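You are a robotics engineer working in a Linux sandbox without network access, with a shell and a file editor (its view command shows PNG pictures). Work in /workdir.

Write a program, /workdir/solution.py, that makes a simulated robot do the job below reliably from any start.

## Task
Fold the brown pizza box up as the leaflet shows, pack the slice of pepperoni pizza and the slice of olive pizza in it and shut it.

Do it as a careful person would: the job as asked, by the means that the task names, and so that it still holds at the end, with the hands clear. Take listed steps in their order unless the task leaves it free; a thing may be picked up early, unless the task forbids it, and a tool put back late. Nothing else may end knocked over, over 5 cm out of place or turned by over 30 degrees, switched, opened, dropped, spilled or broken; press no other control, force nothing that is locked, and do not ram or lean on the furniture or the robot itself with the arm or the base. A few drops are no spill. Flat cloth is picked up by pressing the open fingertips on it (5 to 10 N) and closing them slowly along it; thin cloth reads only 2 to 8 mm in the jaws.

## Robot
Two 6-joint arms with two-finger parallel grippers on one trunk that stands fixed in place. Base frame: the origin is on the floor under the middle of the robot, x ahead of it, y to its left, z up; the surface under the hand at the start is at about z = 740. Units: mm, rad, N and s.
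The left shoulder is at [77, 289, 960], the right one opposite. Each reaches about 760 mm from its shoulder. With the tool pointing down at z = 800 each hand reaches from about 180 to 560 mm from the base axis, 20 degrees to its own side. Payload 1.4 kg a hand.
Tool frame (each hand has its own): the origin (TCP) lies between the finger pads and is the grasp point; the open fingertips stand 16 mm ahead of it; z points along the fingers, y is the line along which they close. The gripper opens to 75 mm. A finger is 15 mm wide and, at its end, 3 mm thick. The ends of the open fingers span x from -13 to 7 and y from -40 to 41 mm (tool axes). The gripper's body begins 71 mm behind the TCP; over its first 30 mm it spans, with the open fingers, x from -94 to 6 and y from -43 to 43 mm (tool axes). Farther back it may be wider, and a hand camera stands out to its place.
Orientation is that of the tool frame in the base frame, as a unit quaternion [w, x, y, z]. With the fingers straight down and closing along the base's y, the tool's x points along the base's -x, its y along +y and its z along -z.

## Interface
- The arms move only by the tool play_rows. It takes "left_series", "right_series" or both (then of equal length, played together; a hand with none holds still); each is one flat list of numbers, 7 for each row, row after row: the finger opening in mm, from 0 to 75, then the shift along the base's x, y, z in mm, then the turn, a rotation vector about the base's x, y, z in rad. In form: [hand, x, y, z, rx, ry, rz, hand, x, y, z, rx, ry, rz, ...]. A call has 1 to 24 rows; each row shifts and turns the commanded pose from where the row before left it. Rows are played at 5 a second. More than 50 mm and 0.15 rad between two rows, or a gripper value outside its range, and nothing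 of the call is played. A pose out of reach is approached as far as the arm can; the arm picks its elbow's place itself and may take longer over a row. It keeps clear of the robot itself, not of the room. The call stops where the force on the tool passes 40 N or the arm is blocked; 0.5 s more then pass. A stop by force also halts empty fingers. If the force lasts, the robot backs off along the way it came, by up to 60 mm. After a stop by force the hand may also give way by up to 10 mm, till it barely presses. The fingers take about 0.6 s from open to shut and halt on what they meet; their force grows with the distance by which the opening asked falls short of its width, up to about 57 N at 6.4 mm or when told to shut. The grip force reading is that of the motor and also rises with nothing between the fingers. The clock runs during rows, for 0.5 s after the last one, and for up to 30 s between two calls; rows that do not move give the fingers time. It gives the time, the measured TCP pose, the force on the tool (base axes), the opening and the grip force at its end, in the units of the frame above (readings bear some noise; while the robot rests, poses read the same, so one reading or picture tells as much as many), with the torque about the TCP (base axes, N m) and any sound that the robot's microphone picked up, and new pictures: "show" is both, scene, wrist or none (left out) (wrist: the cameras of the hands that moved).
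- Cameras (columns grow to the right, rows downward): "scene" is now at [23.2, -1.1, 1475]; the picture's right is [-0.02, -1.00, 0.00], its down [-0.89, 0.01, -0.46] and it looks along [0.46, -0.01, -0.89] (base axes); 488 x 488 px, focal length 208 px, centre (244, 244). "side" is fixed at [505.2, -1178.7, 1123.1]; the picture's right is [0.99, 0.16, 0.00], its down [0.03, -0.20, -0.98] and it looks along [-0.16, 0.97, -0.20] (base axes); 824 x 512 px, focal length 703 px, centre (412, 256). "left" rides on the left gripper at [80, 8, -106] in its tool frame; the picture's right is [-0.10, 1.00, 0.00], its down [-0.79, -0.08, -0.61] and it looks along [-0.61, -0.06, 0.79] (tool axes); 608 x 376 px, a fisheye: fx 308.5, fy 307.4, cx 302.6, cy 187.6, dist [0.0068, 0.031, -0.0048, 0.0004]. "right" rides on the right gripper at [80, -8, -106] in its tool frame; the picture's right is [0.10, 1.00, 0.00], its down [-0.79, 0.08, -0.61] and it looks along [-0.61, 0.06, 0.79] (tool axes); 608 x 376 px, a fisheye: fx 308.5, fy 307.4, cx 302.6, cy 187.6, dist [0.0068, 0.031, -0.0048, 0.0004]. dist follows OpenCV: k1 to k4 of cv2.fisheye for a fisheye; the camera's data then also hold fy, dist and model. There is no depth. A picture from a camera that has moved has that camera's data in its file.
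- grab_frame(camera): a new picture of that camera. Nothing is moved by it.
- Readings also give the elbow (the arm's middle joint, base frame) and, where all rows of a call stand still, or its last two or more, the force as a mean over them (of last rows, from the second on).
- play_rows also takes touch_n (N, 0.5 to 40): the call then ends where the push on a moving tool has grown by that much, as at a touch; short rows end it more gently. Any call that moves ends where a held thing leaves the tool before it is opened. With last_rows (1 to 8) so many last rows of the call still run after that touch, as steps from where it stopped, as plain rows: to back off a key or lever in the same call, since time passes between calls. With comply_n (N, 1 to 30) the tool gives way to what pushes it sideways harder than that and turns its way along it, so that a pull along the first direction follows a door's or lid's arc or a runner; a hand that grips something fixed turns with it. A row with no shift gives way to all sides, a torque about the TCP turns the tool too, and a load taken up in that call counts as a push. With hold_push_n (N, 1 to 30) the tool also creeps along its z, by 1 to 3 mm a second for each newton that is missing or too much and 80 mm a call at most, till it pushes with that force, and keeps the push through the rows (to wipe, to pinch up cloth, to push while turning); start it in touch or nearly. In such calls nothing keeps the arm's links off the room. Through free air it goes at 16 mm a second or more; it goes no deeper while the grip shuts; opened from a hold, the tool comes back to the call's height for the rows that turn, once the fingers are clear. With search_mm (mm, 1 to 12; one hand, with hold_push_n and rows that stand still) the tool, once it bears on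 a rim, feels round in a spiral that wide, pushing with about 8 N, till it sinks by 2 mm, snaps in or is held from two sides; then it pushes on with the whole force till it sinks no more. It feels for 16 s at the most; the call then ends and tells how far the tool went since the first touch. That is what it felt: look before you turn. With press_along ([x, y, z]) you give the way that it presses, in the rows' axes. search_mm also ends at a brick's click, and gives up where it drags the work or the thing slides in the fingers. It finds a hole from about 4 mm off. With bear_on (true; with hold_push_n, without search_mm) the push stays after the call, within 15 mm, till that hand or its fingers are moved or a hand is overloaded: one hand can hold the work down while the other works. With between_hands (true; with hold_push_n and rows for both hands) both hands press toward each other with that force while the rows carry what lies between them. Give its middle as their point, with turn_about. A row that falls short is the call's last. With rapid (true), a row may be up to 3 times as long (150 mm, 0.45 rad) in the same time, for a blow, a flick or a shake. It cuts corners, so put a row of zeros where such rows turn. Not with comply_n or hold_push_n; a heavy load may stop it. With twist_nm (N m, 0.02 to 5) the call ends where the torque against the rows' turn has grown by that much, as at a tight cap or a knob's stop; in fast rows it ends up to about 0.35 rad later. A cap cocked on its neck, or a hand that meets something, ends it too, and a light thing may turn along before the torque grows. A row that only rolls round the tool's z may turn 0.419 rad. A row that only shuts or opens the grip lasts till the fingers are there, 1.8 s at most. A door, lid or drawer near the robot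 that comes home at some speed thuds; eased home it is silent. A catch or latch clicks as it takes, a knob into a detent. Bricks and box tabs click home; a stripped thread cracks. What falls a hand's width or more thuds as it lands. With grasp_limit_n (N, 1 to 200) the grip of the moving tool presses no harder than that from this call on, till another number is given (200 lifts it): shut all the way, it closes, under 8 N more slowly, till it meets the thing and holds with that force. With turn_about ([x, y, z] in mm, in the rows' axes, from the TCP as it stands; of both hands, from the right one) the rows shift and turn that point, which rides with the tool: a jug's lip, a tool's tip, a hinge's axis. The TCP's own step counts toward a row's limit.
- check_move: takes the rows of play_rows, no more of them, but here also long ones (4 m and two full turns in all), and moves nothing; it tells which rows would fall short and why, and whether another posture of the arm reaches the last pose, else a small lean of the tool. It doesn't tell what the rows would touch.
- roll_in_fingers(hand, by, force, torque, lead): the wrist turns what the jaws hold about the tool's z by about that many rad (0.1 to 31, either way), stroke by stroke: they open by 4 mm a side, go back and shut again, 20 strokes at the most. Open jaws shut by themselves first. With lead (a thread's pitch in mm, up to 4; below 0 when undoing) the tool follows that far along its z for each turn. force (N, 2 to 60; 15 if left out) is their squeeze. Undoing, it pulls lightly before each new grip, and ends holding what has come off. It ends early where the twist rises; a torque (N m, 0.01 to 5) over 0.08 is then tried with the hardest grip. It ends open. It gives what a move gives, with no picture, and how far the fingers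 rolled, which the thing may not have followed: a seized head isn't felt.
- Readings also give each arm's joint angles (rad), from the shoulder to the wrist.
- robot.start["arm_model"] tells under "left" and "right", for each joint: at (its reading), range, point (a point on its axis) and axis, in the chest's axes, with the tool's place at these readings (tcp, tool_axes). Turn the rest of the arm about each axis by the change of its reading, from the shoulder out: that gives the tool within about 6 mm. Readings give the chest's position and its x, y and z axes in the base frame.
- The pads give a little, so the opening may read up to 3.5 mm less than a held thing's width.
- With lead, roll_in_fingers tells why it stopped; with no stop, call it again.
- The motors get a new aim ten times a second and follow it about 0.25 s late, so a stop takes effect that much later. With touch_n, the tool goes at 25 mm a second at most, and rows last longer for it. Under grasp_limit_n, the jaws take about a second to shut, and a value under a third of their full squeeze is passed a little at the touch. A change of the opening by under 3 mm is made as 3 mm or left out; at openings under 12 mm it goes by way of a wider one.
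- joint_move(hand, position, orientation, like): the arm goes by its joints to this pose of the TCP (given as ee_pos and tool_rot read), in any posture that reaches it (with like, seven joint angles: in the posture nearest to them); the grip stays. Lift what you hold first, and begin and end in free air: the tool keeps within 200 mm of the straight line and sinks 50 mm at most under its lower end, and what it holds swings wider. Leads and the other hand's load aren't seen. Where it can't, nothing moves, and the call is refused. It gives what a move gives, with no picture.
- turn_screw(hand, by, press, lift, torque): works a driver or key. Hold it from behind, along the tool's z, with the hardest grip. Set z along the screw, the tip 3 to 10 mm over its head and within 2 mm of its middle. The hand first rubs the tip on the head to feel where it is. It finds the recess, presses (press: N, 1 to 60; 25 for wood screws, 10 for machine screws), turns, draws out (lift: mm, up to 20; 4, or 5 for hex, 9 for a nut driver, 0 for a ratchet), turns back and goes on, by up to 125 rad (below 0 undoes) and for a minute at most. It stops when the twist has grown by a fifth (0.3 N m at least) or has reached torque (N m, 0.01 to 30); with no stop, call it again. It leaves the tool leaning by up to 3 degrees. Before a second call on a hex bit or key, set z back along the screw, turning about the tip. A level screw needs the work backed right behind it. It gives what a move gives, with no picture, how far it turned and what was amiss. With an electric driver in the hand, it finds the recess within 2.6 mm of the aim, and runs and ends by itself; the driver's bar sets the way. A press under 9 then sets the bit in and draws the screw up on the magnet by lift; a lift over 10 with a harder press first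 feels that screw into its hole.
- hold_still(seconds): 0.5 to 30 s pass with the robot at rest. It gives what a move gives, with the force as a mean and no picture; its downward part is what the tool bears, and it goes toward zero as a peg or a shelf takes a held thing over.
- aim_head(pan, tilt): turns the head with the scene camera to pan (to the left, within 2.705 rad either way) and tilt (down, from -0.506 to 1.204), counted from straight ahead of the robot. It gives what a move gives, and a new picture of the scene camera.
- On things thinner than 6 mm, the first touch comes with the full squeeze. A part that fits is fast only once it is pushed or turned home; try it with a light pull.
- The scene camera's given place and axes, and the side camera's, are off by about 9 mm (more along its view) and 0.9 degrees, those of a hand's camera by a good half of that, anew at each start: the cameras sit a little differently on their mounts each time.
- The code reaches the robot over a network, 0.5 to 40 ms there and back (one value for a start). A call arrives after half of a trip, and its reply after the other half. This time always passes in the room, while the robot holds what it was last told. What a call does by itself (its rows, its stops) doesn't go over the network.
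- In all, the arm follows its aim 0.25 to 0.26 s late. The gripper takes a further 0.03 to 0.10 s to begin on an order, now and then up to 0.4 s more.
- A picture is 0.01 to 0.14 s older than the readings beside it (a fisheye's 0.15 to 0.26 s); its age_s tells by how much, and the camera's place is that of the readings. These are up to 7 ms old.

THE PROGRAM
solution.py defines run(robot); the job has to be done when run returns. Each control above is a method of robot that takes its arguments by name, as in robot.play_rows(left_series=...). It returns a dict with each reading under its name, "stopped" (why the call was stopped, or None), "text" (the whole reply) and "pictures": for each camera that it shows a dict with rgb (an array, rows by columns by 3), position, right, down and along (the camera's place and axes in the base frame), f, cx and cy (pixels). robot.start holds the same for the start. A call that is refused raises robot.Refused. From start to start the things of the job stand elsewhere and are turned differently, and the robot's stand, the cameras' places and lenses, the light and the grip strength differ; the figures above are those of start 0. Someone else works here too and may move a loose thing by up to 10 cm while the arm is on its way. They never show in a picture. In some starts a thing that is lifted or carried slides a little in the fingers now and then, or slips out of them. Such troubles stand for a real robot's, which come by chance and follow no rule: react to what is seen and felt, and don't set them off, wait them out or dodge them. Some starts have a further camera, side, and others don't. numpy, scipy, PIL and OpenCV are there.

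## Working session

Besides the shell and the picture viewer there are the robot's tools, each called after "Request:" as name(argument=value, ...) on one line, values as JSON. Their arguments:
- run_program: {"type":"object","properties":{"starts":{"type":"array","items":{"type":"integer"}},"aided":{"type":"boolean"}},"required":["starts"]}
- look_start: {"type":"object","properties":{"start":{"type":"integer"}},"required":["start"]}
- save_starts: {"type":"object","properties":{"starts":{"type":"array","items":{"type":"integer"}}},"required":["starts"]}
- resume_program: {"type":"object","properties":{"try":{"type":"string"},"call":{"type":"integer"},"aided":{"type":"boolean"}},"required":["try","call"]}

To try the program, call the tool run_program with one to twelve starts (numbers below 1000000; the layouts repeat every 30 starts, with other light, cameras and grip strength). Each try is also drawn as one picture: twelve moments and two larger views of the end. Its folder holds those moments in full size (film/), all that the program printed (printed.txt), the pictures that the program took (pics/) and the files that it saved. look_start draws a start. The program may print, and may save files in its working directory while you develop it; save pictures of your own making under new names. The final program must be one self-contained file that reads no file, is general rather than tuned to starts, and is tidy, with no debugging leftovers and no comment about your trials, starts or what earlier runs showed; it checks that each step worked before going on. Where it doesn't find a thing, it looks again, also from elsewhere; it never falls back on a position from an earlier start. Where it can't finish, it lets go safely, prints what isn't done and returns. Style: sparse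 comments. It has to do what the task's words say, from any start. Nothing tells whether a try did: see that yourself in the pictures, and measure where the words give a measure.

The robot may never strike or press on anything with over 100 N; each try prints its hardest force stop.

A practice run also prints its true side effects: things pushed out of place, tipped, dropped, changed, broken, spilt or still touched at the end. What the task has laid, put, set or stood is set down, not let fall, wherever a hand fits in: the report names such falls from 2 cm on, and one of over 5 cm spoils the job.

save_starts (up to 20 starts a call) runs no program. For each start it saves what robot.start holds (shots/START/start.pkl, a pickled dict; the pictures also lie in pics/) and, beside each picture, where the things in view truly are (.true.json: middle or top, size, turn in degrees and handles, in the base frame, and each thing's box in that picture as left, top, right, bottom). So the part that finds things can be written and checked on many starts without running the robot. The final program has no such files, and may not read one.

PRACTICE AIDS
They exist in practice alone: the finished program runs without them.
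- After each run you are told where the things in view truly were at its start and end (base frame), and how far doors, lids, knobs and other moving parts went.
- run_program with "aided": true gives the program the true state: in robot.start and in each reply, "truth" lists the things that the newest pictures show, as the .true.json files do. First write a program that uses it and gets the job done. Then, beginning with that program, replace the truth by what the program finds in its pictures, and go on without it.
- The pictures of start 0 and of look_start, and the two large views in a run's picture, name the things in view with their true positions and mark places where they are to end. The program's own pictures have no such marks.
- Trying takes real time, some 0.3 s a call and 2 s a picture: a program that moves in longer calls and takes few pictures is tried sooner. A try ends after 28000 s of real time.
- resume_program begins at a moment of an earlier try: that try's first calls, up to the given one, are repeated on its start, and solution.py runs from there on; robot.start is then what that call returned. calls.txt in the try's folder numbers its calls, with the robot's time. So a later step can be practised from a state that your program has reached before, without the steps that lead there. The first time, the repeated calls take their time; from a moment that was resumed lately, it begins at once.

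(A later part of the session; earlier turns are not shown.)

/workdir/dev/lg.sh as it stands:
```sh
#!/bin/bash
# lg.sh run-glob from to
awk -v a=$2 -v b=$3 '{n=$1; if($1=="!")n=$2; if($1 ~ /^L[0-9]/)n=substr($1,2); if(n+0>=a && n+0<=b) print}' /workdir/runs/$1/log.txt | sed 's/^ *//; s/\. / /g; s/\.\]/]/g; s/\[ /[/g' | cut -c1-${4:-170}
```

```bash
cd /workdir && for s in 22 15 21 26 29 0 8; do echo -n "$s: "; sed -n '/^STEP 7/,/^STEP 8/p' runs/064_start$s/log.txt | grep plan | cut -c1-150; done; dev/lg.sh 064_start8 266 297 165; dev/lg.sh 064_start29 322 345 165
```

```text
22:   plan [405.5  73.8  -1.1] r:Rolleroff-22.0,fli0.0,pit15.0,cos0.0 l:SideHolderalo30.0,fli180.0,lea40.0,cos3.0 0s
15:   plan [361.  282.5  18. ] r:Rolleroff-42.0,fli0.0,pit29.0,cos4.0 l:SideHolderalo45.0,fli180.0,lea15.0,cos0.0 2s
21:   plan [411.6 286.4  31.8] r:Rolleroff-42.0,fli0.0,pit36.0,cos6.0 l:SideHolderalo45.0,fli180.0,lea15.0,cos0.0 4s
26:   plan [391.6 168.1  -4.8] r:Rolleroff0.0,fli0.0,pit29.0,cos4.0 l:SideHolderalo55.0,fli180.0,lea33.0,cos2.0 0s
29:   plan [386.9 210.6  -1.8] r:Rolleroff-22.0,fli0.0,pit22.0,cos1.0 l:SideHolderalo55.0,fli180.0,lea33.0,cos2.0 0s
0:   plan [390.2 189.2  -5.6] r:Rolleroff-22.0,fli0.0,pit15.0,cos0.0 l:SideHolderalo55.0,fli180.0,lea33.0,cos2.0 3s
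8:   plan [373.8 218.2   5. ] r:Rolleroff-22.0,fli0.0,pit22.0,cos1.0 l:SideHolderalo55.0,fli180.0,lea40.0,cos3.0 4s
266 pinch:1634 l[-95 55 71] lag[1.3 -1.1 0.9] w45.1 g0.1 F[1 -0 -1] |  358 229 742 6.0 0
267 pinch:1635 l[-93 55 71] lag[-0.5 -0.7 0.7] w45.1 g0.0 F[1 -0 -0] |  358 229 742 6.0 0
L268 l ok e[-0.8 -3.2  0.2] 
269 pinch:1638 l[-96 56 67] lag[1.3 -1.1 -0.5] w45.1 g0.1 F[-0 -0 0] |  358 229 742 6.0 0
270 pinch:1640 l[-91 55 8] lag[-0.2 0.1 0.1] w45.1 g0.0 F[0 0 2] | be-=69 358 229 741 6.0 0
271 clench:955 l[-81 54 10] lag[-5.7 1.2 -2.2] w2.5 g21.6 F[-1 -0 2] | s-=88 be-=34 367 232 742 8.0 0
272 pinch:1644 l[-81 54 10] lag[-5.9 1.2 -2.2] w2.4 g30.2 F[-0 1 2] | be-=30 367 232 741 8.0 0
273 inspect:1556 r[-2 -159 104] lag[4.4 1.7 0.4] w75.0 g0.1 F[-2 -1 0] |  367 231 742 8.0 0
274 inspect:1556 r[-2 -158 105] lag[3.7 0.6 0.3] w75.0 g0.1 F[-1 -1 0] |  367 231 742 8.0 0
L275 r ok e[-1.5 -4.3  0.2] be-=30+59 
276 roll_front:1757 l[-86 56 30] lag[-6.7 1 -1.7] w2.4 g30.3 F[0 -0 -0] | s-=82 367 231 753 8.0 6
277 roll_front:1757 l[-93 54 30] lag[-0.4 1.8 -1.2] w2.4 g31.1 F[0 -0 1] |  360 229 752 7.0 5
278 roll_front:1757 l[-95 54 28] lag[2.3 1.2 0.2] w2.4 g30.4 F[0 0 0] | s-=84 358 228 751 7.0 5
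279 roll_front:1757 l[-96 55 27] lag[2.4 0.8 1.1] w2.4 g30.6 F[-1 -1 0] |  357 228 751 7.0 5
280 roll_front:1758 r[-28 -214 52] lag[4.4 3.4 4.1] w0.0 g33.9 F[2 1 -1] |  357 228 751 7.0 5
281 clench:955 r[-24 -212 57] lag[0.5 0.8 -0.3] w0.0 g34.0 F[1 1 -1] |  357 228 751 7.0 5
282 roll_front:1762 r[-25 -207 8] lag[3 2.5 0.8] w0.0 g34.4 F[-1 -1 1] |  357 228 751 7.0 5
283 roll_front:1762 r[-21 -204 10] lag[-0.8 -0.6 -0.8] w0.0 g34.0 F[-0 -0 2] |  357 228 751 7.0 5
284 roll_front:1762 r[-22 -204 9] lag[-0.2 -0.6 -0.5] w0.0 g34.1 F[-1 -0 0] |  357 228 751 7.0 5
285 roll_front:1762 r[-24 -202 4] lag[2.2 1.4 1.4] w0.0 g34.3 F[-0 -0 0] |  357 228 751 7.0 5
286 roll_front:1762 r[-21 -199 7] lag[-0.6 -1.1 -1 ] w0.0 g34.7 F[-1 -0 -0] |  357 228 751 7.0 5
287 roll_front:1762 r[-23 -199 5] lag[0.9 -0.7 0.7] w0.0 g33.8 F[-1 -0 0] |  357 228 751 7.0 5
288 roll_front:1762 r[-22 -200 6] lag[-0.4 -0.3 -0.3] w0.0 g34.4 F[-1 -1 2] |  357 228 751 7.0 5
289 roll_front:1764 r[-23 -191 5] lag[0.5 3 1.3] w0.0 g33.8 F[-2 -3 0] |  357 230 750 7.0 5
290 roll_front:1769 l[-100 59 8] lag[6.9 -3.4 -3.5] w2.2 g30.5 F[-3 7 37] r[-18 -92 95] lag[-4.3 4.5 -6.5] w0.0 g33.8 F[-1 -2 1] | front=82 top=8 inner=7 s-=90 357 2
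291 roll_front:1769 r[-20 -85 91] lag[-1.6 -1.8 -3 ] w0.0 g34.2 F[-1 -2 1] | front=87 357 233 741 8.0 0
292 roll_front:1773 l[-100 59 8] lag[6.8 -3 -3.6] w2.2 g30.4 F[-3 6 37] |  357 233 741 8.0 0
L293 l NO e[7.3 -7.6  0.3] front=87+2 BAD
294 roll_front:1780 l[-93 51 8] lag[6.4 -2.3 -3.4] w2.4 g25.2 F[-3 8 35] r[-18 -77 61] lag[-4.1 -1.8 -4.8] w48.4 g2.2 F[-1 -5 7] | front=91 top=40 inner=14 fe+=100 f
295 roll_front:1783 l[-90 51 9] lag[3.4 -2.5 -4.9] w2.4 g25.5 F[-3 6 28] r[-19 -80 50] lag[-3 3.6 5.7] w45.8 g1.9 F[1 0 6] | top=53 s+=78 fe+=104 fe-=96 358 233 741 
296 roll_front:1785 l[-83 89 53] lag[-2.1 0.8 0.9] w35.4 g0.0 F[-0 -1 -1] | top=55 s-=86 fe-=94 be-=53 358 232 741 8.0 0
297 pinch:1634 l[93 53 73] lag[-1.2 3.9 -0.2] w45.4 g0.1 F[-1 -0 -0] |  358 232 741 8.0 0
322 clench:955 l[84 53 6] lag[2.3 1.8 1.7] w2.5 g25.6 F[2 -0 0] | front=83 top=83 inner=12 s+=90 fe+=90 be+=84 397 205 742 -2.0 0
323 pinch:1644 l[84 53 6] lag[2.8 1.8 1.7] w2.2 g33.1 F[0 -1 0] |  397 205 742 -2.0 0
324 roll_front:1791 l[81 51 0] lag[5.4 3.6 3.5] w2.2 g32.9 F[1 2 21] r[-23 -82 41] lag[1 5.9 15.1] w45.4 g1.0 F[1 2 4] |  397 205 741 -2.0 0
L325 r ok e[-1.4  2.1  0.5] top=84-22 inner=11+5 fe+=90+15 
! 326 stopped in row 20 (right hand): the held thing left the tool; the commanded pose is now the measured one
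326 roll_front:1795 r[-23 -69 32] lag[0.7 -12.3 -19.5] w51.5 g1.3 F[1 0 1] | front=91 top=91 inner=16 fe+=95 s-=91 fe-=96 396 205 741 -2.0 0
! 329 stopped in row 12 (right hand): the held thing left the tool; the commanded pose is now the measured one
329 roll_front:1795 l[84 50 5] lag[3.2 3.7 -1.2] w2.5 g28.1 F[-1 2 7] r[-22 -70 28] lag[0.2 -11 -15.4] w44.5 g3.0 F[-2 -3 5] | top=98 inner=21 396 206 741 -2.0 0
! 332 stopped in row 12 (right hand): the held thing left the tool; the commanded pose is now the measured one
332 roll_front:1795 l[84 51 5] lag[3.5 3.2 -1.3] w2.5 g27.9 F[-1 2 6] r[-22 -72 25] lag[-0.3 -9.5 -12.9] w40.0 g3.5 F[-1 -1 5] | inner=30 fe-=90 396 206 741 -2.0 0
! 335 stopped in row 13 (right hand): the held thing left the tool; the commanded pose is now the measured one
335 roll_front:1795 l[84 50 5] lag[3.4 3.6 -1.5] w2.5 g27.3 F[-2 2 6] r[-22 -75 21] lag[-0.1 -6.8 -8.7] w32.8 g2.3 F[0 -0 3] | inner=45 be+=81 396 206 741 -3.0 0
! 338 stopped in row 11 (right hand): the held thing left the tool; the commanded pose is now the measured one
338 roll_front:1795 l[85 51 6] lag[2.5 3.5 -1.9] w2.5 g27.6 F[-0 2 6] r[-22 -77 20] lag[-0.1 -4.6 -7.1] w28.3 g3.3 F[-1 -2 4] | inner=52 396 206 741 -3.0 0
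341 roll_front:1795 l[83 51 1] lag[4.7 2.6 3.2] w2.5 g27.4 F[-0 3 21] r[-22 -78 18] lag[0.1 -3.1 -5.2] w24.4 g11.8 F[-2 -8 5] | inner=59 be+=79 396 206 741 -3.0 0
! 342 stopped in row 11 (right hand): the held thing left the tool; the commanded pose is now the measured one
342 roll_front:1801 r[-22 -85 17] lag[-0.2 -3.9 -0.4] w14.0 g8.8 F[-0 -0 4] | top=72 inner=100 be+=77 s-=88 396 207 741 -3.0 0
345 roll_front:1801 l[82 51 0] lag[5.6 2.7 3.9] w2.2 g31.9 F[0 2 23] r[-21 -87 17] lag[-1.2 -1.1 -0.4] w9.5 g34.6 F[4 5 0] | top=70 inner=110 396 207 741 -3.0 0
```

```bash
cd /workdir && dev/lg.sh 064_start29 396 409 150; echo;  dev/lg.sh 064_start21 446 450 150; echo; dev/lg.sh 064_start15 51 54 150; echo; dev/lg.sh 064_start26 69 72 150; echo; grep -A1 "^STEP 4" runs/064_start2/log.txt | cut -c1-150; dev/lg.sh 064_start2 229 232 220;  dev/lg.sh 064_start21 183 185 220
```

```text
L396 l ok e[-5.1  2.1  0.2] w+=34-4 BAD
397 stroke:1674 l[84 237 12] lag[-0.5 1 1.6] w75.0 g0.0 F[-0 0 1] |  353 195 742 4.0 0
398 stroke:1674 l[85 239 12] lag[-2.1 -1 0.7] w75.0 g0.0 F[2 1 -0] |  353 195 742 4.0 0
399 stroke:1674 l[80 237 11] lag[3.3 1.4 1.4] w75.0 g0.1 F[2 -0 -1] |  353 195 742 4.0 0
400 stroke:1674 l[88 240 15] lag[-4.7 -2.1 -2.5] w75.0 g0.1 F[-1 0 -1] |  353 195 742 4.0 0
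401 stroke:1686 l[76 239 -2] lag[4.9 -1.2 3.1] w71.7 g0.0 F[2 1 18] |  353 195 742 4.0 0
402 stroke:1696 l[57 239 4] lag[7.4 -1.2 7.8] w40.9 g0.0 F[5 0 16] | w+=92 353 195 742 4.0 0
403 stroke:1696 l[54 240 4] lag[10.7 -1.7 8.1] w33.9 g0.0 F[6 1 15] | w+=105 353 195 742 4.0 0
404 stroke:1707 l[55 239 10] lag[-3.4 -1.2 -8 ] w13.7 g9.5 F[-1 1 22] | w+=125 352 195 742 4.0 0
! 405 stopped in row 2 (left hand): the force on the tool passed its limit at 62 N (the readings are from after the 
405 crease:1654 l[51 238 2] lag[9.6 0.2 71.7] w26.6 g0.1 F[-0 0 5] | w+=80 347 192 742 7.0 0
408 let_go:2020 l[55 241 70] lag[-6 -1.2 -2.6] w44.5 g0.1 F[-0 -0 -1] | w+=74 342 190 742 9.0 0
409 crease:1652 l[67 243 77] lag[-6.1 -3 -2.5] w74.5 g0.1 F[-2 0 0] |  342 190 742 9.0 0

446 stroke:1686 l[79 237 3] lag[1.9 0.2 -1.2] w69.5 g4.1 F[-0 1 22] |  381 280 742 26.0 0
447 stroke:1696 l[62 235 9] lag[3.4 2.6 2.1] w41.4 g0.1 F[4 -0 20] | w+=94 381 280 742 26.0 0
448 stroke:1696 l[60 236 10] lag[5 2.3 2 ] w37.8 g0.0 F[3 -0 19] | w+=100 381 280 742 26.0 0
449 stroke:1707 l[53 236 9] lag[-1.3 1.5 -7.4] w15.6 g15.7 F[-3 -2 27] | w+=133 381 280 742 26.0 0
! 450 stopped in row 1 (left hand): the force on the tool passed its limit at 40 N (the readings are from after the 
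450 crease:1654 l[61 236 12] lag[-0.5 1.6 61.4] w23.8 g1.0 F[0 0 0] | w+=95 379 278 742 27.0 0

51 stroke:1674 l[100 -0 9] lag[3.3 0 2.3] w75.0 g0.1 F[-0 0 1] |  370 255 741 7.0 0
52 stroke:1674 l[103 -0 10] lag[0.2 0.1 1 ] w75.0 g0.0 F[2 -0 -1] |  370 255 741 7.0 0
53 stroke:1682 l[105 -1 -2] lag[-2.6 1.5 1.7] w56.8 g11.9 F[4 -1 16] | s+=2 370 255 741 7.0 0
! 54 stopped in row 18 (left hand): the force on the tool passed its limit at 40 N (the readings are from after the
54 stroke:1696 l[100 0 13] lag[0.3 -0.1 4.2] w50.6 g0.1 F[-0 1 4] | s+=11 367 255 741 7.0 0

69 stroke:1674 l[100 -1 16] lag[-0.2 0.7 -2.3] w74.9 g0.1 F[0 -0 0] |  366 134 742 -3.0 0
70 stroke:1674 l[99 -0 11] lag[0.8 0.2 2.8] w74.9 g0.2 F[-1 0 1] |  366 134 742 -3.0 0
71 stroke:1674 l[101 -1 13] lag[-0.6 0.3 -0 ] w74.9 g0.1 F[-0 -1 -0] |  366 134 742 -3.0 0
! 72 stopped in row 5 (left hand): the force on the tool passed its limit at 40 N (the readings are from after the 
72 stroke:1682 l[98 1 1] lag[0.2 -0.6 0.5] w74.9 g0.1 F[-0 -1 4] |  366 134 741 -3.0 0

STEP 4 call 228 547s cpu28 fold a front ear in
  plan [409.1  80.7  -6.3] l:Sweeperhea270.0,twi0.0,lea[-18   0],cos5.0 r:Pressercos5.0 0s
229 fold_ear:1719 r[61 -177 63] lag[0 0 -1.5] w0.0 g39.8 F[-2 -1 0] |  397 88 741 -5.0 0
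230 clench:955 r[62 -177 63] lag[-0.6 0.3 -1.2] w0.0 g39.4 F[-2 -1 0] |  397 88 741 -5.0 0
231 fold_ear:1724 r[60 -176 0] lag[-0.3 1.3 1.5] w0.0 g39.8 F[0 -1 23] |  397 88 742 -5.0 0
! 232 left hand out of reach, approached as far as the arm can row 18 (row 18: the arm would meet the other arm; short by 31.0 mm and 0.07 rad)
232 fold_ear:1727 l[-64 -45 113] lag[-54.9 -84 -19.2] w74.8 g0.1 F[0 1 0] |  397 88 742 -5.0 0
183 fold_ear:1737 l[79 -45 20] lag[-4 0.3 -3.4] w0.0 g40.1 F[-0 -1 1] | s+=69 fe+=172 340 284 742 10.0 0
184 fold_ear:1741 l[53 -105 101] lag[-6.9 3.8 -2.9] w0.0 g39.9 F[1 -1 -0] | fe+=92 340 284 742 10.0 0
! 185 right hand out of reach, approached as far as the arm can row 7 (row 7: the arm would meet the other arm; short by 5.0 mm and 0.0 rad)
185 park:977 r[-7 -174 19] lag[-234.9 -559.3 213.1] w0.0 g35.0 F[-0 -0 -0] |  340 284 742 10.0 0
```

```bash
cd /workdir && ls && wc -l src/*.py dev/*.py dev/*.sh && ls runs | tail -20
```

```text
dev
exp
old
pics
runs
shots
solution.py
src
start0
   247 src/a_geo.py
   148 src/b_arm.py
   168 src/c_find.py
   237 src/c_track.py
   184 src/d_rig.py
   378 src/e_moves.py
   139 src/f_plan.py
   540 src/g_job.py
    12 dev/an1.py
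    34 dev/an2.py
    14 dev/an3.py
     8 dev/an4.py
    28 dev/an5.py
    29 dev/an6.py
     5 dev/cams.py
    27 dev/dry.py
    24 dev/geo.py
   109 dev/harness.py
    37 dev/kin.py
    17 dev/lay.py
    12 dev/ld.py
    18 dev/mont.py
    13 dev/ortho.py
    19 dev/ortho2.py
     7 dev/sub.py
    18 dev/t1.py
    38 dev/t2.py
     7 dev/t3.py
    19 dev/t4.py
    21 dev/t5.py
     6 dev/t6.py
    23 dev/t7.py
    85 dev/vis0.py
     1 dev/last.sh
     3 dev/lg.sh
     2 dev/log.sh
     2 dev/log2.sh
     3 dev/mk.sh
     2 dev/sum.sh
  2684 total
056_start22
057_start22
058_start22
059_start22
060_start22
061_start22
061_start29
062_start0
062_start22
062_start26
062_start29
063_start22
064_start0
064_start15
064_start2
064_start21
064_start22
064_start26
064_start29
064_start8
```

```bash
cd /workdir && cat src/a_geo.py src/c_track.py
```

```text
import re
from contextlib import suppress

import cv2
import numpy as np
from scipy.ndimage import gaussian_filter, map_coordinates
from scipy.optimize import least_squares
from scipy.spatial.transform import Rotation

TABLE = 740.0
CARD = 2.8
TIP = 16.0
EAR_FOLD = 168
JOINTS = [0, 1, 3, 4, 5, 6]
X, Y, Z = np.eye(3)
DOWN = np.diag([-1.0, 1.0, -1.0])
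rad, deg, norm = np.radians, np.degrees, np.linalg.norm


class Failed(Exception):
    pass


class OutOfReach(Failed):
    pass


def vec(*values):
    return np.array(values, float)


def unit(v):
    return v / (norm(v, axis=-1, keepdims=True) + 1e-12)


def cross(a, b):
    a, b = np.asarray(a), np.asarray(b)
    return a[..., [1, 2, 0]] * b[..., [2, 0, 1]] - a[..., [2, 0, 1]] * b[..., [1, 2, 0]]


def dot(a, b):
    return (a * b).sum(-1)


def turn(axis, angle):
    x, y, z = axis
    k = np.array([[0, -z, y], [z, 0, -x], [-y, x, 0.0]])
    return np.eye(3) + np.sin(angle) * k + (1 - np.cos(angle)) * k @ k


def rot_exp(v):
    angle = norm(v)
    return turn(v / angle, angle) if angle > 1e-12 else np.eye(3)


def rot_log(r):
    v = vec(r[2, 1] - r[1, 2], r[0, 2] - r[2, 0], r[1, 0] - r[0, 1]) / 2
    s, c = norm(v), (np.trace(r) - 1) / 2
    if c < -0.99:
        return Rotation.from_matrix(r).as_rotvec()
    return v if s < 1e-9 else v * np.arctan2(s, c) / s


def wrap(angle):
    return (angle + np.pi) % (2 * np.pi) - np.pi


def slope(radial, angle):
    return radial * np.sin(angle)[..., None] + Z * np.cos(angle)[..., None]


class Chain:
    """Nominal kinematics of one arm for stacks of poses; the end frame is at the fingertips."""

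    UPPER, FORE, CRANK, WRIST = 264.0, 252.2, 0.2402, vec(-44.1, 0, -182.3)
    # Balls that cover the hand: place in the tool frame, radius, and the finger they ride on.
    HAND = np.array([[x, side * y, z, radius, side * rides] for x, y, z, radius, rides in [
        (0, 1, -6, 7, 1), (-14, 6, -45, 20, 1), (1, 53, -76, 12, 0), (-89, 53, -76, 12, 0),
        (-44, 38, -85, 26, 0), (-70, 0, -85, 26, 0), (-18, 0, -85, 26, 0), (-44, 0, -130, 30, 0),
        (45, 0, -135, 10, 0), (87, 0, -139, 20, 0), (-44, 0, -182, 36, 0)]
        for side in ((1, -1) if y else (1,))], float)
    RADII = np.r_[HAND[:, 3], 37, 52, 45, 45, 45, 45]

    def __init__(self, start, side):
        model = start["arm_model"][side]
        points = np.array(model["point"]) + start["chest position"]
        self.low, self.high = np.array(model["range"])[JOINTS].T
        self.sign, self.foot = 1 if side == "left" else -1, vec(*points[0, :2], points[1, 2])

    def frames(self, q):
        swing, lift, bend, nod, tilt, roll = np.moveaxis(q, -1, 0)
        radial = np.stack([np.cos(swing), -self.sign * np.sin(swing), 0 * swing], -1)
        across, pitch = cross(Z, radial), lift + bend + nod
        shoulder = self.foot + 20 * radial
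        elbow = shoulder + self.UPPER * slope(radial, lift)
        knuckle = elbow + self.FORE * slope(radial, lift + bend - self.CRANK)
        way, out = slope(radial, pitch), slope(radial, pitch - np.pi / 2)
        z = way * np.sin(tilt)[..., None] - self.sign * across * np.cos(tilt)[..., None]
        x = self.sign * cross(z, out) * np.sin(roll)[..., None] - out * np.cos(roll)[..., None]
        r, wrist, zero = np.stack([x, cross(z, x), z], -1), knuckle + 74 * way, 0 * z
        points = np.stack([self.foot + zero, shoulder, elbow, knuckle, wrist, wrist], -2)
        axes = np.stack([zero - self.sign * Z, across, across, across,
                         self.sign * out, -self.sign * z], -2)
        return wrist - r @ self.WRIST, r, points, axes

    def pose(self, q):
        return self.frames(q)[:2]

    def torques(self, q, push):
        p, _, points, axes = self.frames(q)
        return dot(axes, cross(p[..., None, :] - points, push[..., None, :3]) + push[..., None, 3:])

    def balls(self, q, opening):
        p, r, points, axes = self.frames(q)
        hand = self.HAND[:, :3] + np.multiply.outer(opening, self.HAND[:, 4:] * Y / 2)
        elbow, knuckle, wrist = (points[..., i, :] for i in (2, 3, 4))
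        arm = [wrist + 64 * self.sign * axes[..., 4, :]]
        arm += [knuckle + (elbow - knuckle) * t for t in np.linspace(0, 1, 5)]
        return np.concatenate([p[..., None, :] + hand @ r.swapaxes(-1, -2), np.stack(arm, -2)], -2)

    def solve(self, p, r):
        """Joint angles, and the reach (mm) that is left."""
        wrist = p + r @ self.WRIST
        radial, z = unit((wrist - self.foot) * vec(1, 1, 0)), r[..., 2]
        pitch = np.arctan2(dot(z, radial), z[..., 2]) % (2 * np.pi)
        out = slope(radial, pitch - np.pi / 2)
        span = wrist - 74 * slope(radial, pitch) - self.foot - 20 * radial
        length, upper, fore = norm(span, axis=-1), self.UPPER, self.FORE
        bend = np.arccos(np.clip((length ** 2 - upper ** 2 - fore ** 2) / (2 * upper * fore), -1, 0.97))
        lift = (np.arctan2(dot(span, radial), span[..., 2])
                - np.arctan2(fore * np.sin(bend), upper + fore * np.cos(bend)))
        bend = bend + self.CRANK
        q = [-self.sign * np.arctan2(radial[..., 1], radial[..., 0]), lift, bend,
             pitch - lift - bend, np.arccos(np.clip(self.sign * dot(z, cross(radial, Z)), -1, 1)),
             self.sign * np.arctan2(dot(r[..., 0], cross(z, out)), -dot(r[..., 0], out))]
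        return np.stack(q, -1), upper + fore - length


class View:
    """One picture with its lens and its camera's pose."""

    def __init__(self, picture, name):
        self.name, self.rgb = name, np.asarray(picture["rgb"])
        self.p = vec(*picture["position"])
        axes = np.array([picture["right"], picture["down"], picture["along"]], float)
        self.r = Rotation.from_matrix(axes.T).as_matrix()
        self.given = self.p, self.r
        self.focal = vec(picture["f"], picture.get("fy", picture["f"]))
        self.centre = vec(picture["cx"], picture["cy"]) - 0.5
        self.fisheye = picture.get("model") == "fisheye"
        self.dist = np.r_[np.ravel(picture.get("dist", [])), np.zeros(5)]
        self.smooth = cv2.GaussianBlur(self.rgb.astype("f4"), (0, 0), 0.7)
        self.free = np.ones(self.rgb.shape[:2], "u1")

    def bend(self, angle):
        return angle * np.polyval([*self.dist[3::-1], 1], angle * angle)

    def pixel(self, points):
        c = (points - self.p) @ self.r
        if self.fisheye:
            radius = np.hypot(c[..., 0], c[..., 1]) + 1e-9
            flat = c[..., :2] * (self.bend(np.arctan2(radius, c[..., 2])) / radius)[..., None]
        else:
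            flat = c[..., :2] / np.maximum(c[..., 2:], 1e-3)
        return flat * self.focal + self.centre

    def ray(self, pixels):
        flat = (np.asarray(pixels, float) - self.centre) / self.focal
        radius = norm(flat, axis=-1, keepdims=True) + 1e-9
        angles = np.linspace(0, 1.6, 400)
        angle = np.interp(radius, self.bend(angles), angles) if self.fisheye else np.arctan(radius)
        return np.concatenate([flat / radius * np.sin(angle), np.cos(angle)], -1) @ self.r.T

    def ground(self, pixels, height):
        ray = self.ray(pixels)
        return self.p + ray * (height - self.p[2]) / np.minimum(ray[..., 2:], -1e-3)

    def inside(self, pixels, border=3):
        rows, cols = self.rgb.shape[:2]
        return ((pixels >= border) & (pixels <= vec(cols, rows) - 1 - border)).all(-1)

    def pick(self, image, points, outside=0.0):
        pixels = self.pixel(points)
        inside = self.inside(pixels, 0)
        index = np.round(pixels * inside[..., None]).astype(int)
        return np.where(inside, image[index[..., 1], index[..., 0]], outside)

    def paint(self, image, points, value):
        if ((points - self.p) @ self.r[:, 2]).min() > 0:
            cv2.fillConvexPoly(image, cv2.convexHull(np.int32(self.pixel(points) + 0.5)), value)

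    def colours(self, points):
        u = self.pixel(points).astype("f4")
        return cv2.remap(self.rgb, u[..., 0], u[..., 1], cv2.INTER_LINEAR), self.inside(u)


def mirrored(half):
    return half + [(-x, y) for x, y in half[::-1]]


def cut_panels():
    """name: parent, a point on the crease, the way out from it, outline (flat, anticlockwise)."""
    panels = {
        "base": (None, (0, 0), (0, 0), mirrored([(86.5, -91.5), (86.5, 91.5)])),
        "front": ("base", (0, -91.5), (0, -1), mirrored([(88, -139.7), (88, -91.5)])),
        "top": ("front", (0, -139.7), (0, -1), mirrored([(84, -146.5), (84, -139.7)])),
        "inner": ("top", (0, -146.5), (0, -1), mirrored(
            [(30, -191), (32, -193.7), (64, -193.7), (65.5, -191), (81.7, -191), (84, -146.5)])),
        "back": ("base", (0, 91.5), (0, 1), mirrored([(86.3, 91.5), (86.3, 139.7)])),
        "lid": ("back", (0, 139.7), (0, 1), mirrored([(82, 139.7), (82, 312.8)])),
        "flap": ("lid", (0, 312.8), (0, 1), mirrored([(78, 312.8), (66, 353.5)])),
    }
    paired = {
        "side": ("base", (86.5, 0), (1, 0),
                 [(86.5, -88.3), (134.7, -88.3), (134.7, 88.3), (86.5, 88.3)]),
        "front ear": ("side", (111, -88.3), (0, -1),
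                      [(90, -146.5), (124, -146.5), (133, -129), (133, -88.3), (90, -88.3)]),
        "back ear": ("side", (111, 88.3), (0, 1),
                     [(89.7, 88.3), (132.7, 88.3), (132.7, 124.5), (123.5, 144), (89.7, 144)]),
        "wing": ("lid", (82, 238), (1, 0),
                 [(82, 146.5), (90, 148.3), (100, 154), (107, 162.5), (113, 172), (122, 191),
                  (122, 290.5), (82, 306.4)]),
    }
    for sign in (1, -1):
        for name, (parent, point, out, outline) in paired.items():
            panels[name, sign] = (
                (parent, sign) if parent in paired else parent,
                (sign * point[0], point[1]), (sign * out[0], out[1]),
                [(sign * x, y) for x, y in outline[::sign]])
    return {name: (parent, vec(*point, 0), vec(*out, 0), np.c_[outline, np.zeros(len(outline))])
            for name, (parent, point, out, outline) in panels.items()}


PANELS = cut_panels()
HINGES = list(PANELS)[1:]


def panel_frames(place, angles):
    """Each panel's frame; with no place, in the box's own frame."""
    frames = {"base": (np.zeros(3), np.eye(3)) if place is None else
              (vec(place[0], place[1], TABLE + CARD / 2), turn(Z, place[2]))}
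    for name, angle in zip(HINGES, angles):
        parent, point, out, _ = PANELS[name]
        p, r = frames[parent]
        own = r @ turn(cross(out, Z), angle)
        frames[name] = p + r @ point - own @ point, own
    return frames
def edge_samples(step=5.0):
    """Points on the cut edges and creases: panel, place, direction, and the panel across."""
    names, rows = list(PANELS), []
    for name, (parent, point, out, outline) in PANELS.items():
        children = [child for child in HINGES if PANELS[child][0] == name]
        for a, b in zip(outline, np.roll(outline, -1, 0)):
            if any(max(abs((v - PANELS[c][1]) @ PANELS[c][2]) for v in (a, b)) < 0.1
                   for c in children):
                continue
            crease = parent and max(abs((v - point) @ out) for v in (a, b)) < 0.1
            count = int(norm(b - a) / step)
            for t in (np.arange(count) + 0.5) / max(count, 1):
                rows.append([names.index(name), *(a + (b - a) * t), *unit(b - a),
                             names.index(parent) if crease else -1])
    rows = np.array(rows)
    return rows[:, 0].astype(int), rows[:, 1:4], rows[:, 4:7], rows[:, 7].astype(int)


def carried_by(name):
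    return [] if name == "base" else [name] + carried_by(PANELS[name][0])


SAMPLES = edge_samples()
CARRIES = np.array([[hinge in carried_by(name) for hinge in HINGES] for name in PANELS])
HULLS = [cv2.convexHull(panel[3][:, :2].astype("f4"))[:, 0].astype(float)
         for panel in PANELS.values()]


def cast(frames, origin, rays):
    """How far along each ray each panel lies; inf where the ray misses it."""
    hits = []
    for (p, r), hull in zip(frames.values(), HULLS):
        start, way = (origin - p) @ r, rays @ r
        far = -start[2] / np.where(np.abs(way[:, 2]) < 1e-9, 1e-9, way[:, 2])
        spot = start[:2] + way[:, :2] * far[:, None]
        outward = (np.roll(hull, -1, 0) - hull) @ np.array([[0, -1], [1, 0]])
        within = (spot @ outward.T <= (hull * outward).sum(1)).all(1)
        hits.append(np.where(within & (far > 0), far, np.inf))
    return np.array(hits).T


def sample(image, pixels):
    return map_coordinates(image, [pixels[..., 1], pixels[..., 0]], order=1, mode="nearest")


class Tracker:
    """A Kalman filter over the box's place and folds and the errors of arms and cameras."""

    PLACE, FOLDS = slice(0, 3), slice(3, 17)
    CAMERAS = {"left": slice(17, 44), "right": slice(44, 71), "scene": slice(71, 77)}

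    def __init__(self, arms):
        self.arms = arms
        self.x = np.r_[np.zeros(17), Arm.MEAN, Arm.MEAN, np.zeros(6)]
        spread = np.r_[15, 15, 0.05, np.full(14, 1e-3), Arm.SPREAD, Arm.SPREAD,
                       9, 9, 14, np.full(3, 0.015)]
        self.cov = np.diag(spread ** 2)

    def adopt(self, x, cov):
        self.x, self.cov = x, cov
        for side, arm in self.arms.items():
            arm.errors = x[self.CAMERAS[side]].copy()

    @property
    def place(self):
        return self.x[self.PLACE].copy()

    @property
    def folds(self):
        return self.x[self.FOLDS].copy()

    def frames(self):
        return panel_frames(self.x[self.PLACE], self.x[self.FOLDS])

    def angle(self, name):
        return deg(self.x[3 + HINGES.index(name)])

    def spread(self, name):
        return deg(np.sqrt(np.diag(self.cov)[3 + HINGES.index(name)]))

    def reset(self, index, value, spread):
        self.x[index], self.cov[index], self.cov[:, index] = value, 0, 0
        self.cov[index, index] = spread ** 2

    def expect(self, name, angle, spread):
        self.reset(3 + HINGES.index(name), rad(angle), rad(spread))

    def loosen(self, shift):
        self.cov[:3, :3] += np.diag(vec(shift, shift, shift / 150) ** 2)

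    def camera(self, view, x):
        errors, play = x[self.CAMERAS[view.name]], np.r_[x[77:], np.zeros(6)][:6]
        if view.name in self.arms:
            arm = self.arms[view.name]
            return arm.camera(arm.q + play, errors)
        return view.given[0] + errors[:3], rot_exp(errors[3:]) @ view.given[1]

    def aim(self, view):
        view.p, view.r = self.camera(view, self.x)
        return view

    def camera_twists(self, view, x):
        p, r = self.camera(view, x)
        twists = np.zeros((len(x), 6))
        for i in [*range(77)[self.CAMERAS[view.name]], *range(77, len(x))]:
            p1, r1 = self.camera(view, x + 1e-4 * (np.arange(len(x)) == i))
            spin = rot_log(r1 @ r.T) / 1e-4
            twists[i] = -np.r_[(p1 - p) / 1e-4 + cross(p, spin), spin]
        return twists

    def edges(self, view, x, twists):
        """The box's visible edges in the picture, and how they shift with the state."""
        view.p, view.r = self.camera(view, x)
        frames = panel_frames(x[self.PLACE], x[self.FOLDS])
        panel, spot, way, across = SAMPLES
        origins, rots = (np.array(v) for v in zip(*frames.values()))
        point = origins[panel] + np.einsum("nij,nj->ni", rots[panel], spot)
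        along, normal = np.einsum("nij,nj->ni", rots[panel], way), rots[panel][:, :, 2]
        out = cross(along, normal)
        facing = (unit(view.p - point) * normal).sum(1)
        hits = cast(frames, view.p, unit(point - view.p))
        rows = np.arange(len(panel))
        hits[rows, panel] = hits[rows, np.where(across < 0, panel, across)] = np.inf
        seen = hits.min(1) > norm(point - view.p, axis=1) - 1.5
        point = point + normal * np.sign(facing)[:, None] * CARD / 2
        pixel = view.pixel(point)
        slopes = np.stack([view.pixel(point + axis * 0.1) - pixel for axis in np.eye(3)], -1) * 10
        side = unit(np.einsum("nij,nj->ni", slopes, along)) @ np.array([[0, 1], [-1, 0]])
        gain = np.einsum("ni,nij->nj", side, slopes)
        flip = np.sign((gain * out).sum(1))[:, None]
        side, gain = side * flip, gain * flip
        twists = twists.copy()
        twists[:3] = [*X, 0, 0, 0], [*Y, 0, 0, 0], [*cross(origins[0], Z), *Z]
        for i, name in enumerate(HINGES):
            (p, r), (_, pivot, outward, _) = frames[name], PANELS[name]
            axis = r @ cross(outward, Z)
            twists[3 + i] = np.r_[cross(p + r @ pivot, axis), axis]
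        jac = np.c_[gain, cross(point, gain)] @ twists.T
        jac[:, self.FOLDS] *= CARRIES[panel]
        scale = norm(gain, axis=1)
        beyond = view.ray(pixel + side * (2 + 5 * scale)[:, None])
        outline = (across < 0) & np.isinf(cast(frames, view.p, beyond).min(1))
        flat = (across >= 0) & ((normal * rots[across][:, :, 2]).sum(1) > 0.97)
        flat &= ~np.isin(panel, [list(PANELS).index(name) for name in ("top", "inner")])
        keep = seen & view.inside(pixel, 5) & (outline | flat) & (np.abs(facing) > 0.12)
        keep &= view.pick(view.free, point) > 0
        return {"pixel": pixel[keep], "side": side[keep], "jac": jac[keep], "panel": panel[keep],
                "outline": outline[keep], "flat": flat[keep], "scale": (gain * out).sum(1)[keep]}

    @staticmethod
    def match(layers, edges, reach):
        """Search across each edge for its place in the picture."""
        brown, light = layers
        steps = np.linspace(-1, 1, 49 if reach.max() > 8 else 25)
        offsets = reach[:, None] * steps

        def at(image, shift):
            moved = offsets + np.reshape(shift, (-1, 1))
            return sample(image, edges["pixel"][:, None] + edges["side"][:, None] * moved[..., None])

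        rim = (at(brown, -1) - at(brown, 1)) / (at(light, -3) + 20) * (at(light, 4) > 55)
        wide = np.maximum(edges["scale"] * 4, 2)
        middle = (at(light, 0) + at(light, wide / 4) + at(light, -wide / 4)) / 3
        groove = 4 * (np.minimum(at(light, -wide), at(light, wide)) - middle) / (middle + 20)
        groove *= at(brown, 0) > 0.3 * middle
        score = np.where(edges["outline"][:, None], rim, groove * (reach < 12)[:, None])
        best = (score * (1 - 0.3 * steps ** 2)).argmax(1)
        rows = np.arange(len(best))
        return offsets[rows, best], (score[rows, best] > 0.1) & (np.abs(steps[best]) < 1)

    def update(self, view, hint=None):
        image = view.smooth
        layers = image[..., 0] - image[..., 2], image.mean(2)
        prior = np.r_[self.x, np.zeros(6)]
        cov = np.diag(np.r_[np.zeros(77), np.full(6, 0.002 ** 2)])
        cov[:77, :77] = self.cov
        root = np.linalg.cholesky(cov + 1e-14 * np.eye(83))
        x, twists = prior, self.camera_twists(view, prior)
        for share in (3, 2, 1.3, 0.8, 0.5, 0.3, 0.15, 0, 0) if hint is None else (3, 0.8, 0.5, 0.3, 0.15, 0, 0):
            edges = self.edges(view, x, twists)
            if len(edges["pixel"]) < 12:
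                return 0.0
            jac = edges["jac"] @ root
            reach = np.clip(np.minimum(norm(jac, axis=1), 20) * share, 3, None)
            shift, found = self.match(layers, edges, reach)
            if share == 3 and hint is not None:
                shift, found, reach = edges["jac"][:, :3] @ (hint - x[:3]), found | True, reach * 0 + 20
            wanted, miss = shift + edges["jac"] @ (x - prior), shift * (share < 3 or hint is None)
            for power in (1, 1, 2, 2):
                weight = found / (1 + (miss * 3 / reach) ** 2) ** power / (reach / 2) ** 2
                info = np.eye(83) + (jac.T * weight) @ jac
                step = np.linalg.solve(info, (jac.T * weight) @ wanted)
                miss = wanted - jac @ step
            x = prior + root @ step
        view.p, view.r = self.camera(view, x)
        view.edges, view.good = edges, found & (np.abs(miss) < 1.5)
        self.adopt(x[:77], (root @ np.linalg.solve(info, root.T))[:77, :77])
        return view.good.mean()

    def see_fingertips(self, view):
        """The open fingertips in the picture tell where the camera sits on the hand."""
        arm = self.arms[view.name]
        value = gaussian_filter(view.rgb.max(2).astype("f4"), 0.6)
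        tips = np.array([[6, sign * (arm.width / 2 + 1), 0] for sign in (-1, 1)])

        def predict(x):
            view.p, view.r = self.camera(view, x)
            p, r = arm.pose(errors=x[self.CAMERAS[arm.side]])
            return view.pixel(p + tips @ r.T).ravel()

        seen = []
        for u in predict(self.x).reshape(2, 2):
            left, top = int(u[0]) - 45, int(u[1]) - 45
            patch = cv2.resize(value[top:top + 110, left:left + 90], None, fx=4, fy=4,
                               interpolation=cv2.INTER_CUBIC)
            level = (np.percentile(patch[-40:], 10) + np.median(patch[:120])) / 2
            labels = cv2.connectedComponents((patch < level).astype("u1"))[1]
            rows, cols = np.nonzero(labels == np.bincount(labels[-1], minlength=2)[1:].argmax() + 1)
            if len(rows) < 500:
                return False
            end = (rows > rows.min() + 4) & (rows < rows.min() + 12)
            if rows.min() == 0 or not 4 < np.ptp(cols[end]) < 48:
                return False
            seen += [left + (cols[end].mean() + 0.5) / 4 - 0.5, top + rows.min() / 4 - 0.5]
        x = self.x
        for _ in range(3):
            now, jac = predict(x), np.zeros((4, 77))
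            for i in range(77)[self.CAMERAS[arm.side]][21:]:
                jac[:, i] = (predict(x + 1e-4 * (np.arange(77) == i)) - now) / 1e-4
            error = seen - now + jac @ (x - self.x)
            doubt = np.linalg.inv(jac @ self.cov @ jac.T + 0.6 * np.eye(4))
            gain = self.cov @ jac.T @ doubt
            x = self.x + gain @ error
        if error @ doubt @ error > 30:
            return False
        self.adopt(x, self.cov - gain @ jac @ self.cov)
        return True
```

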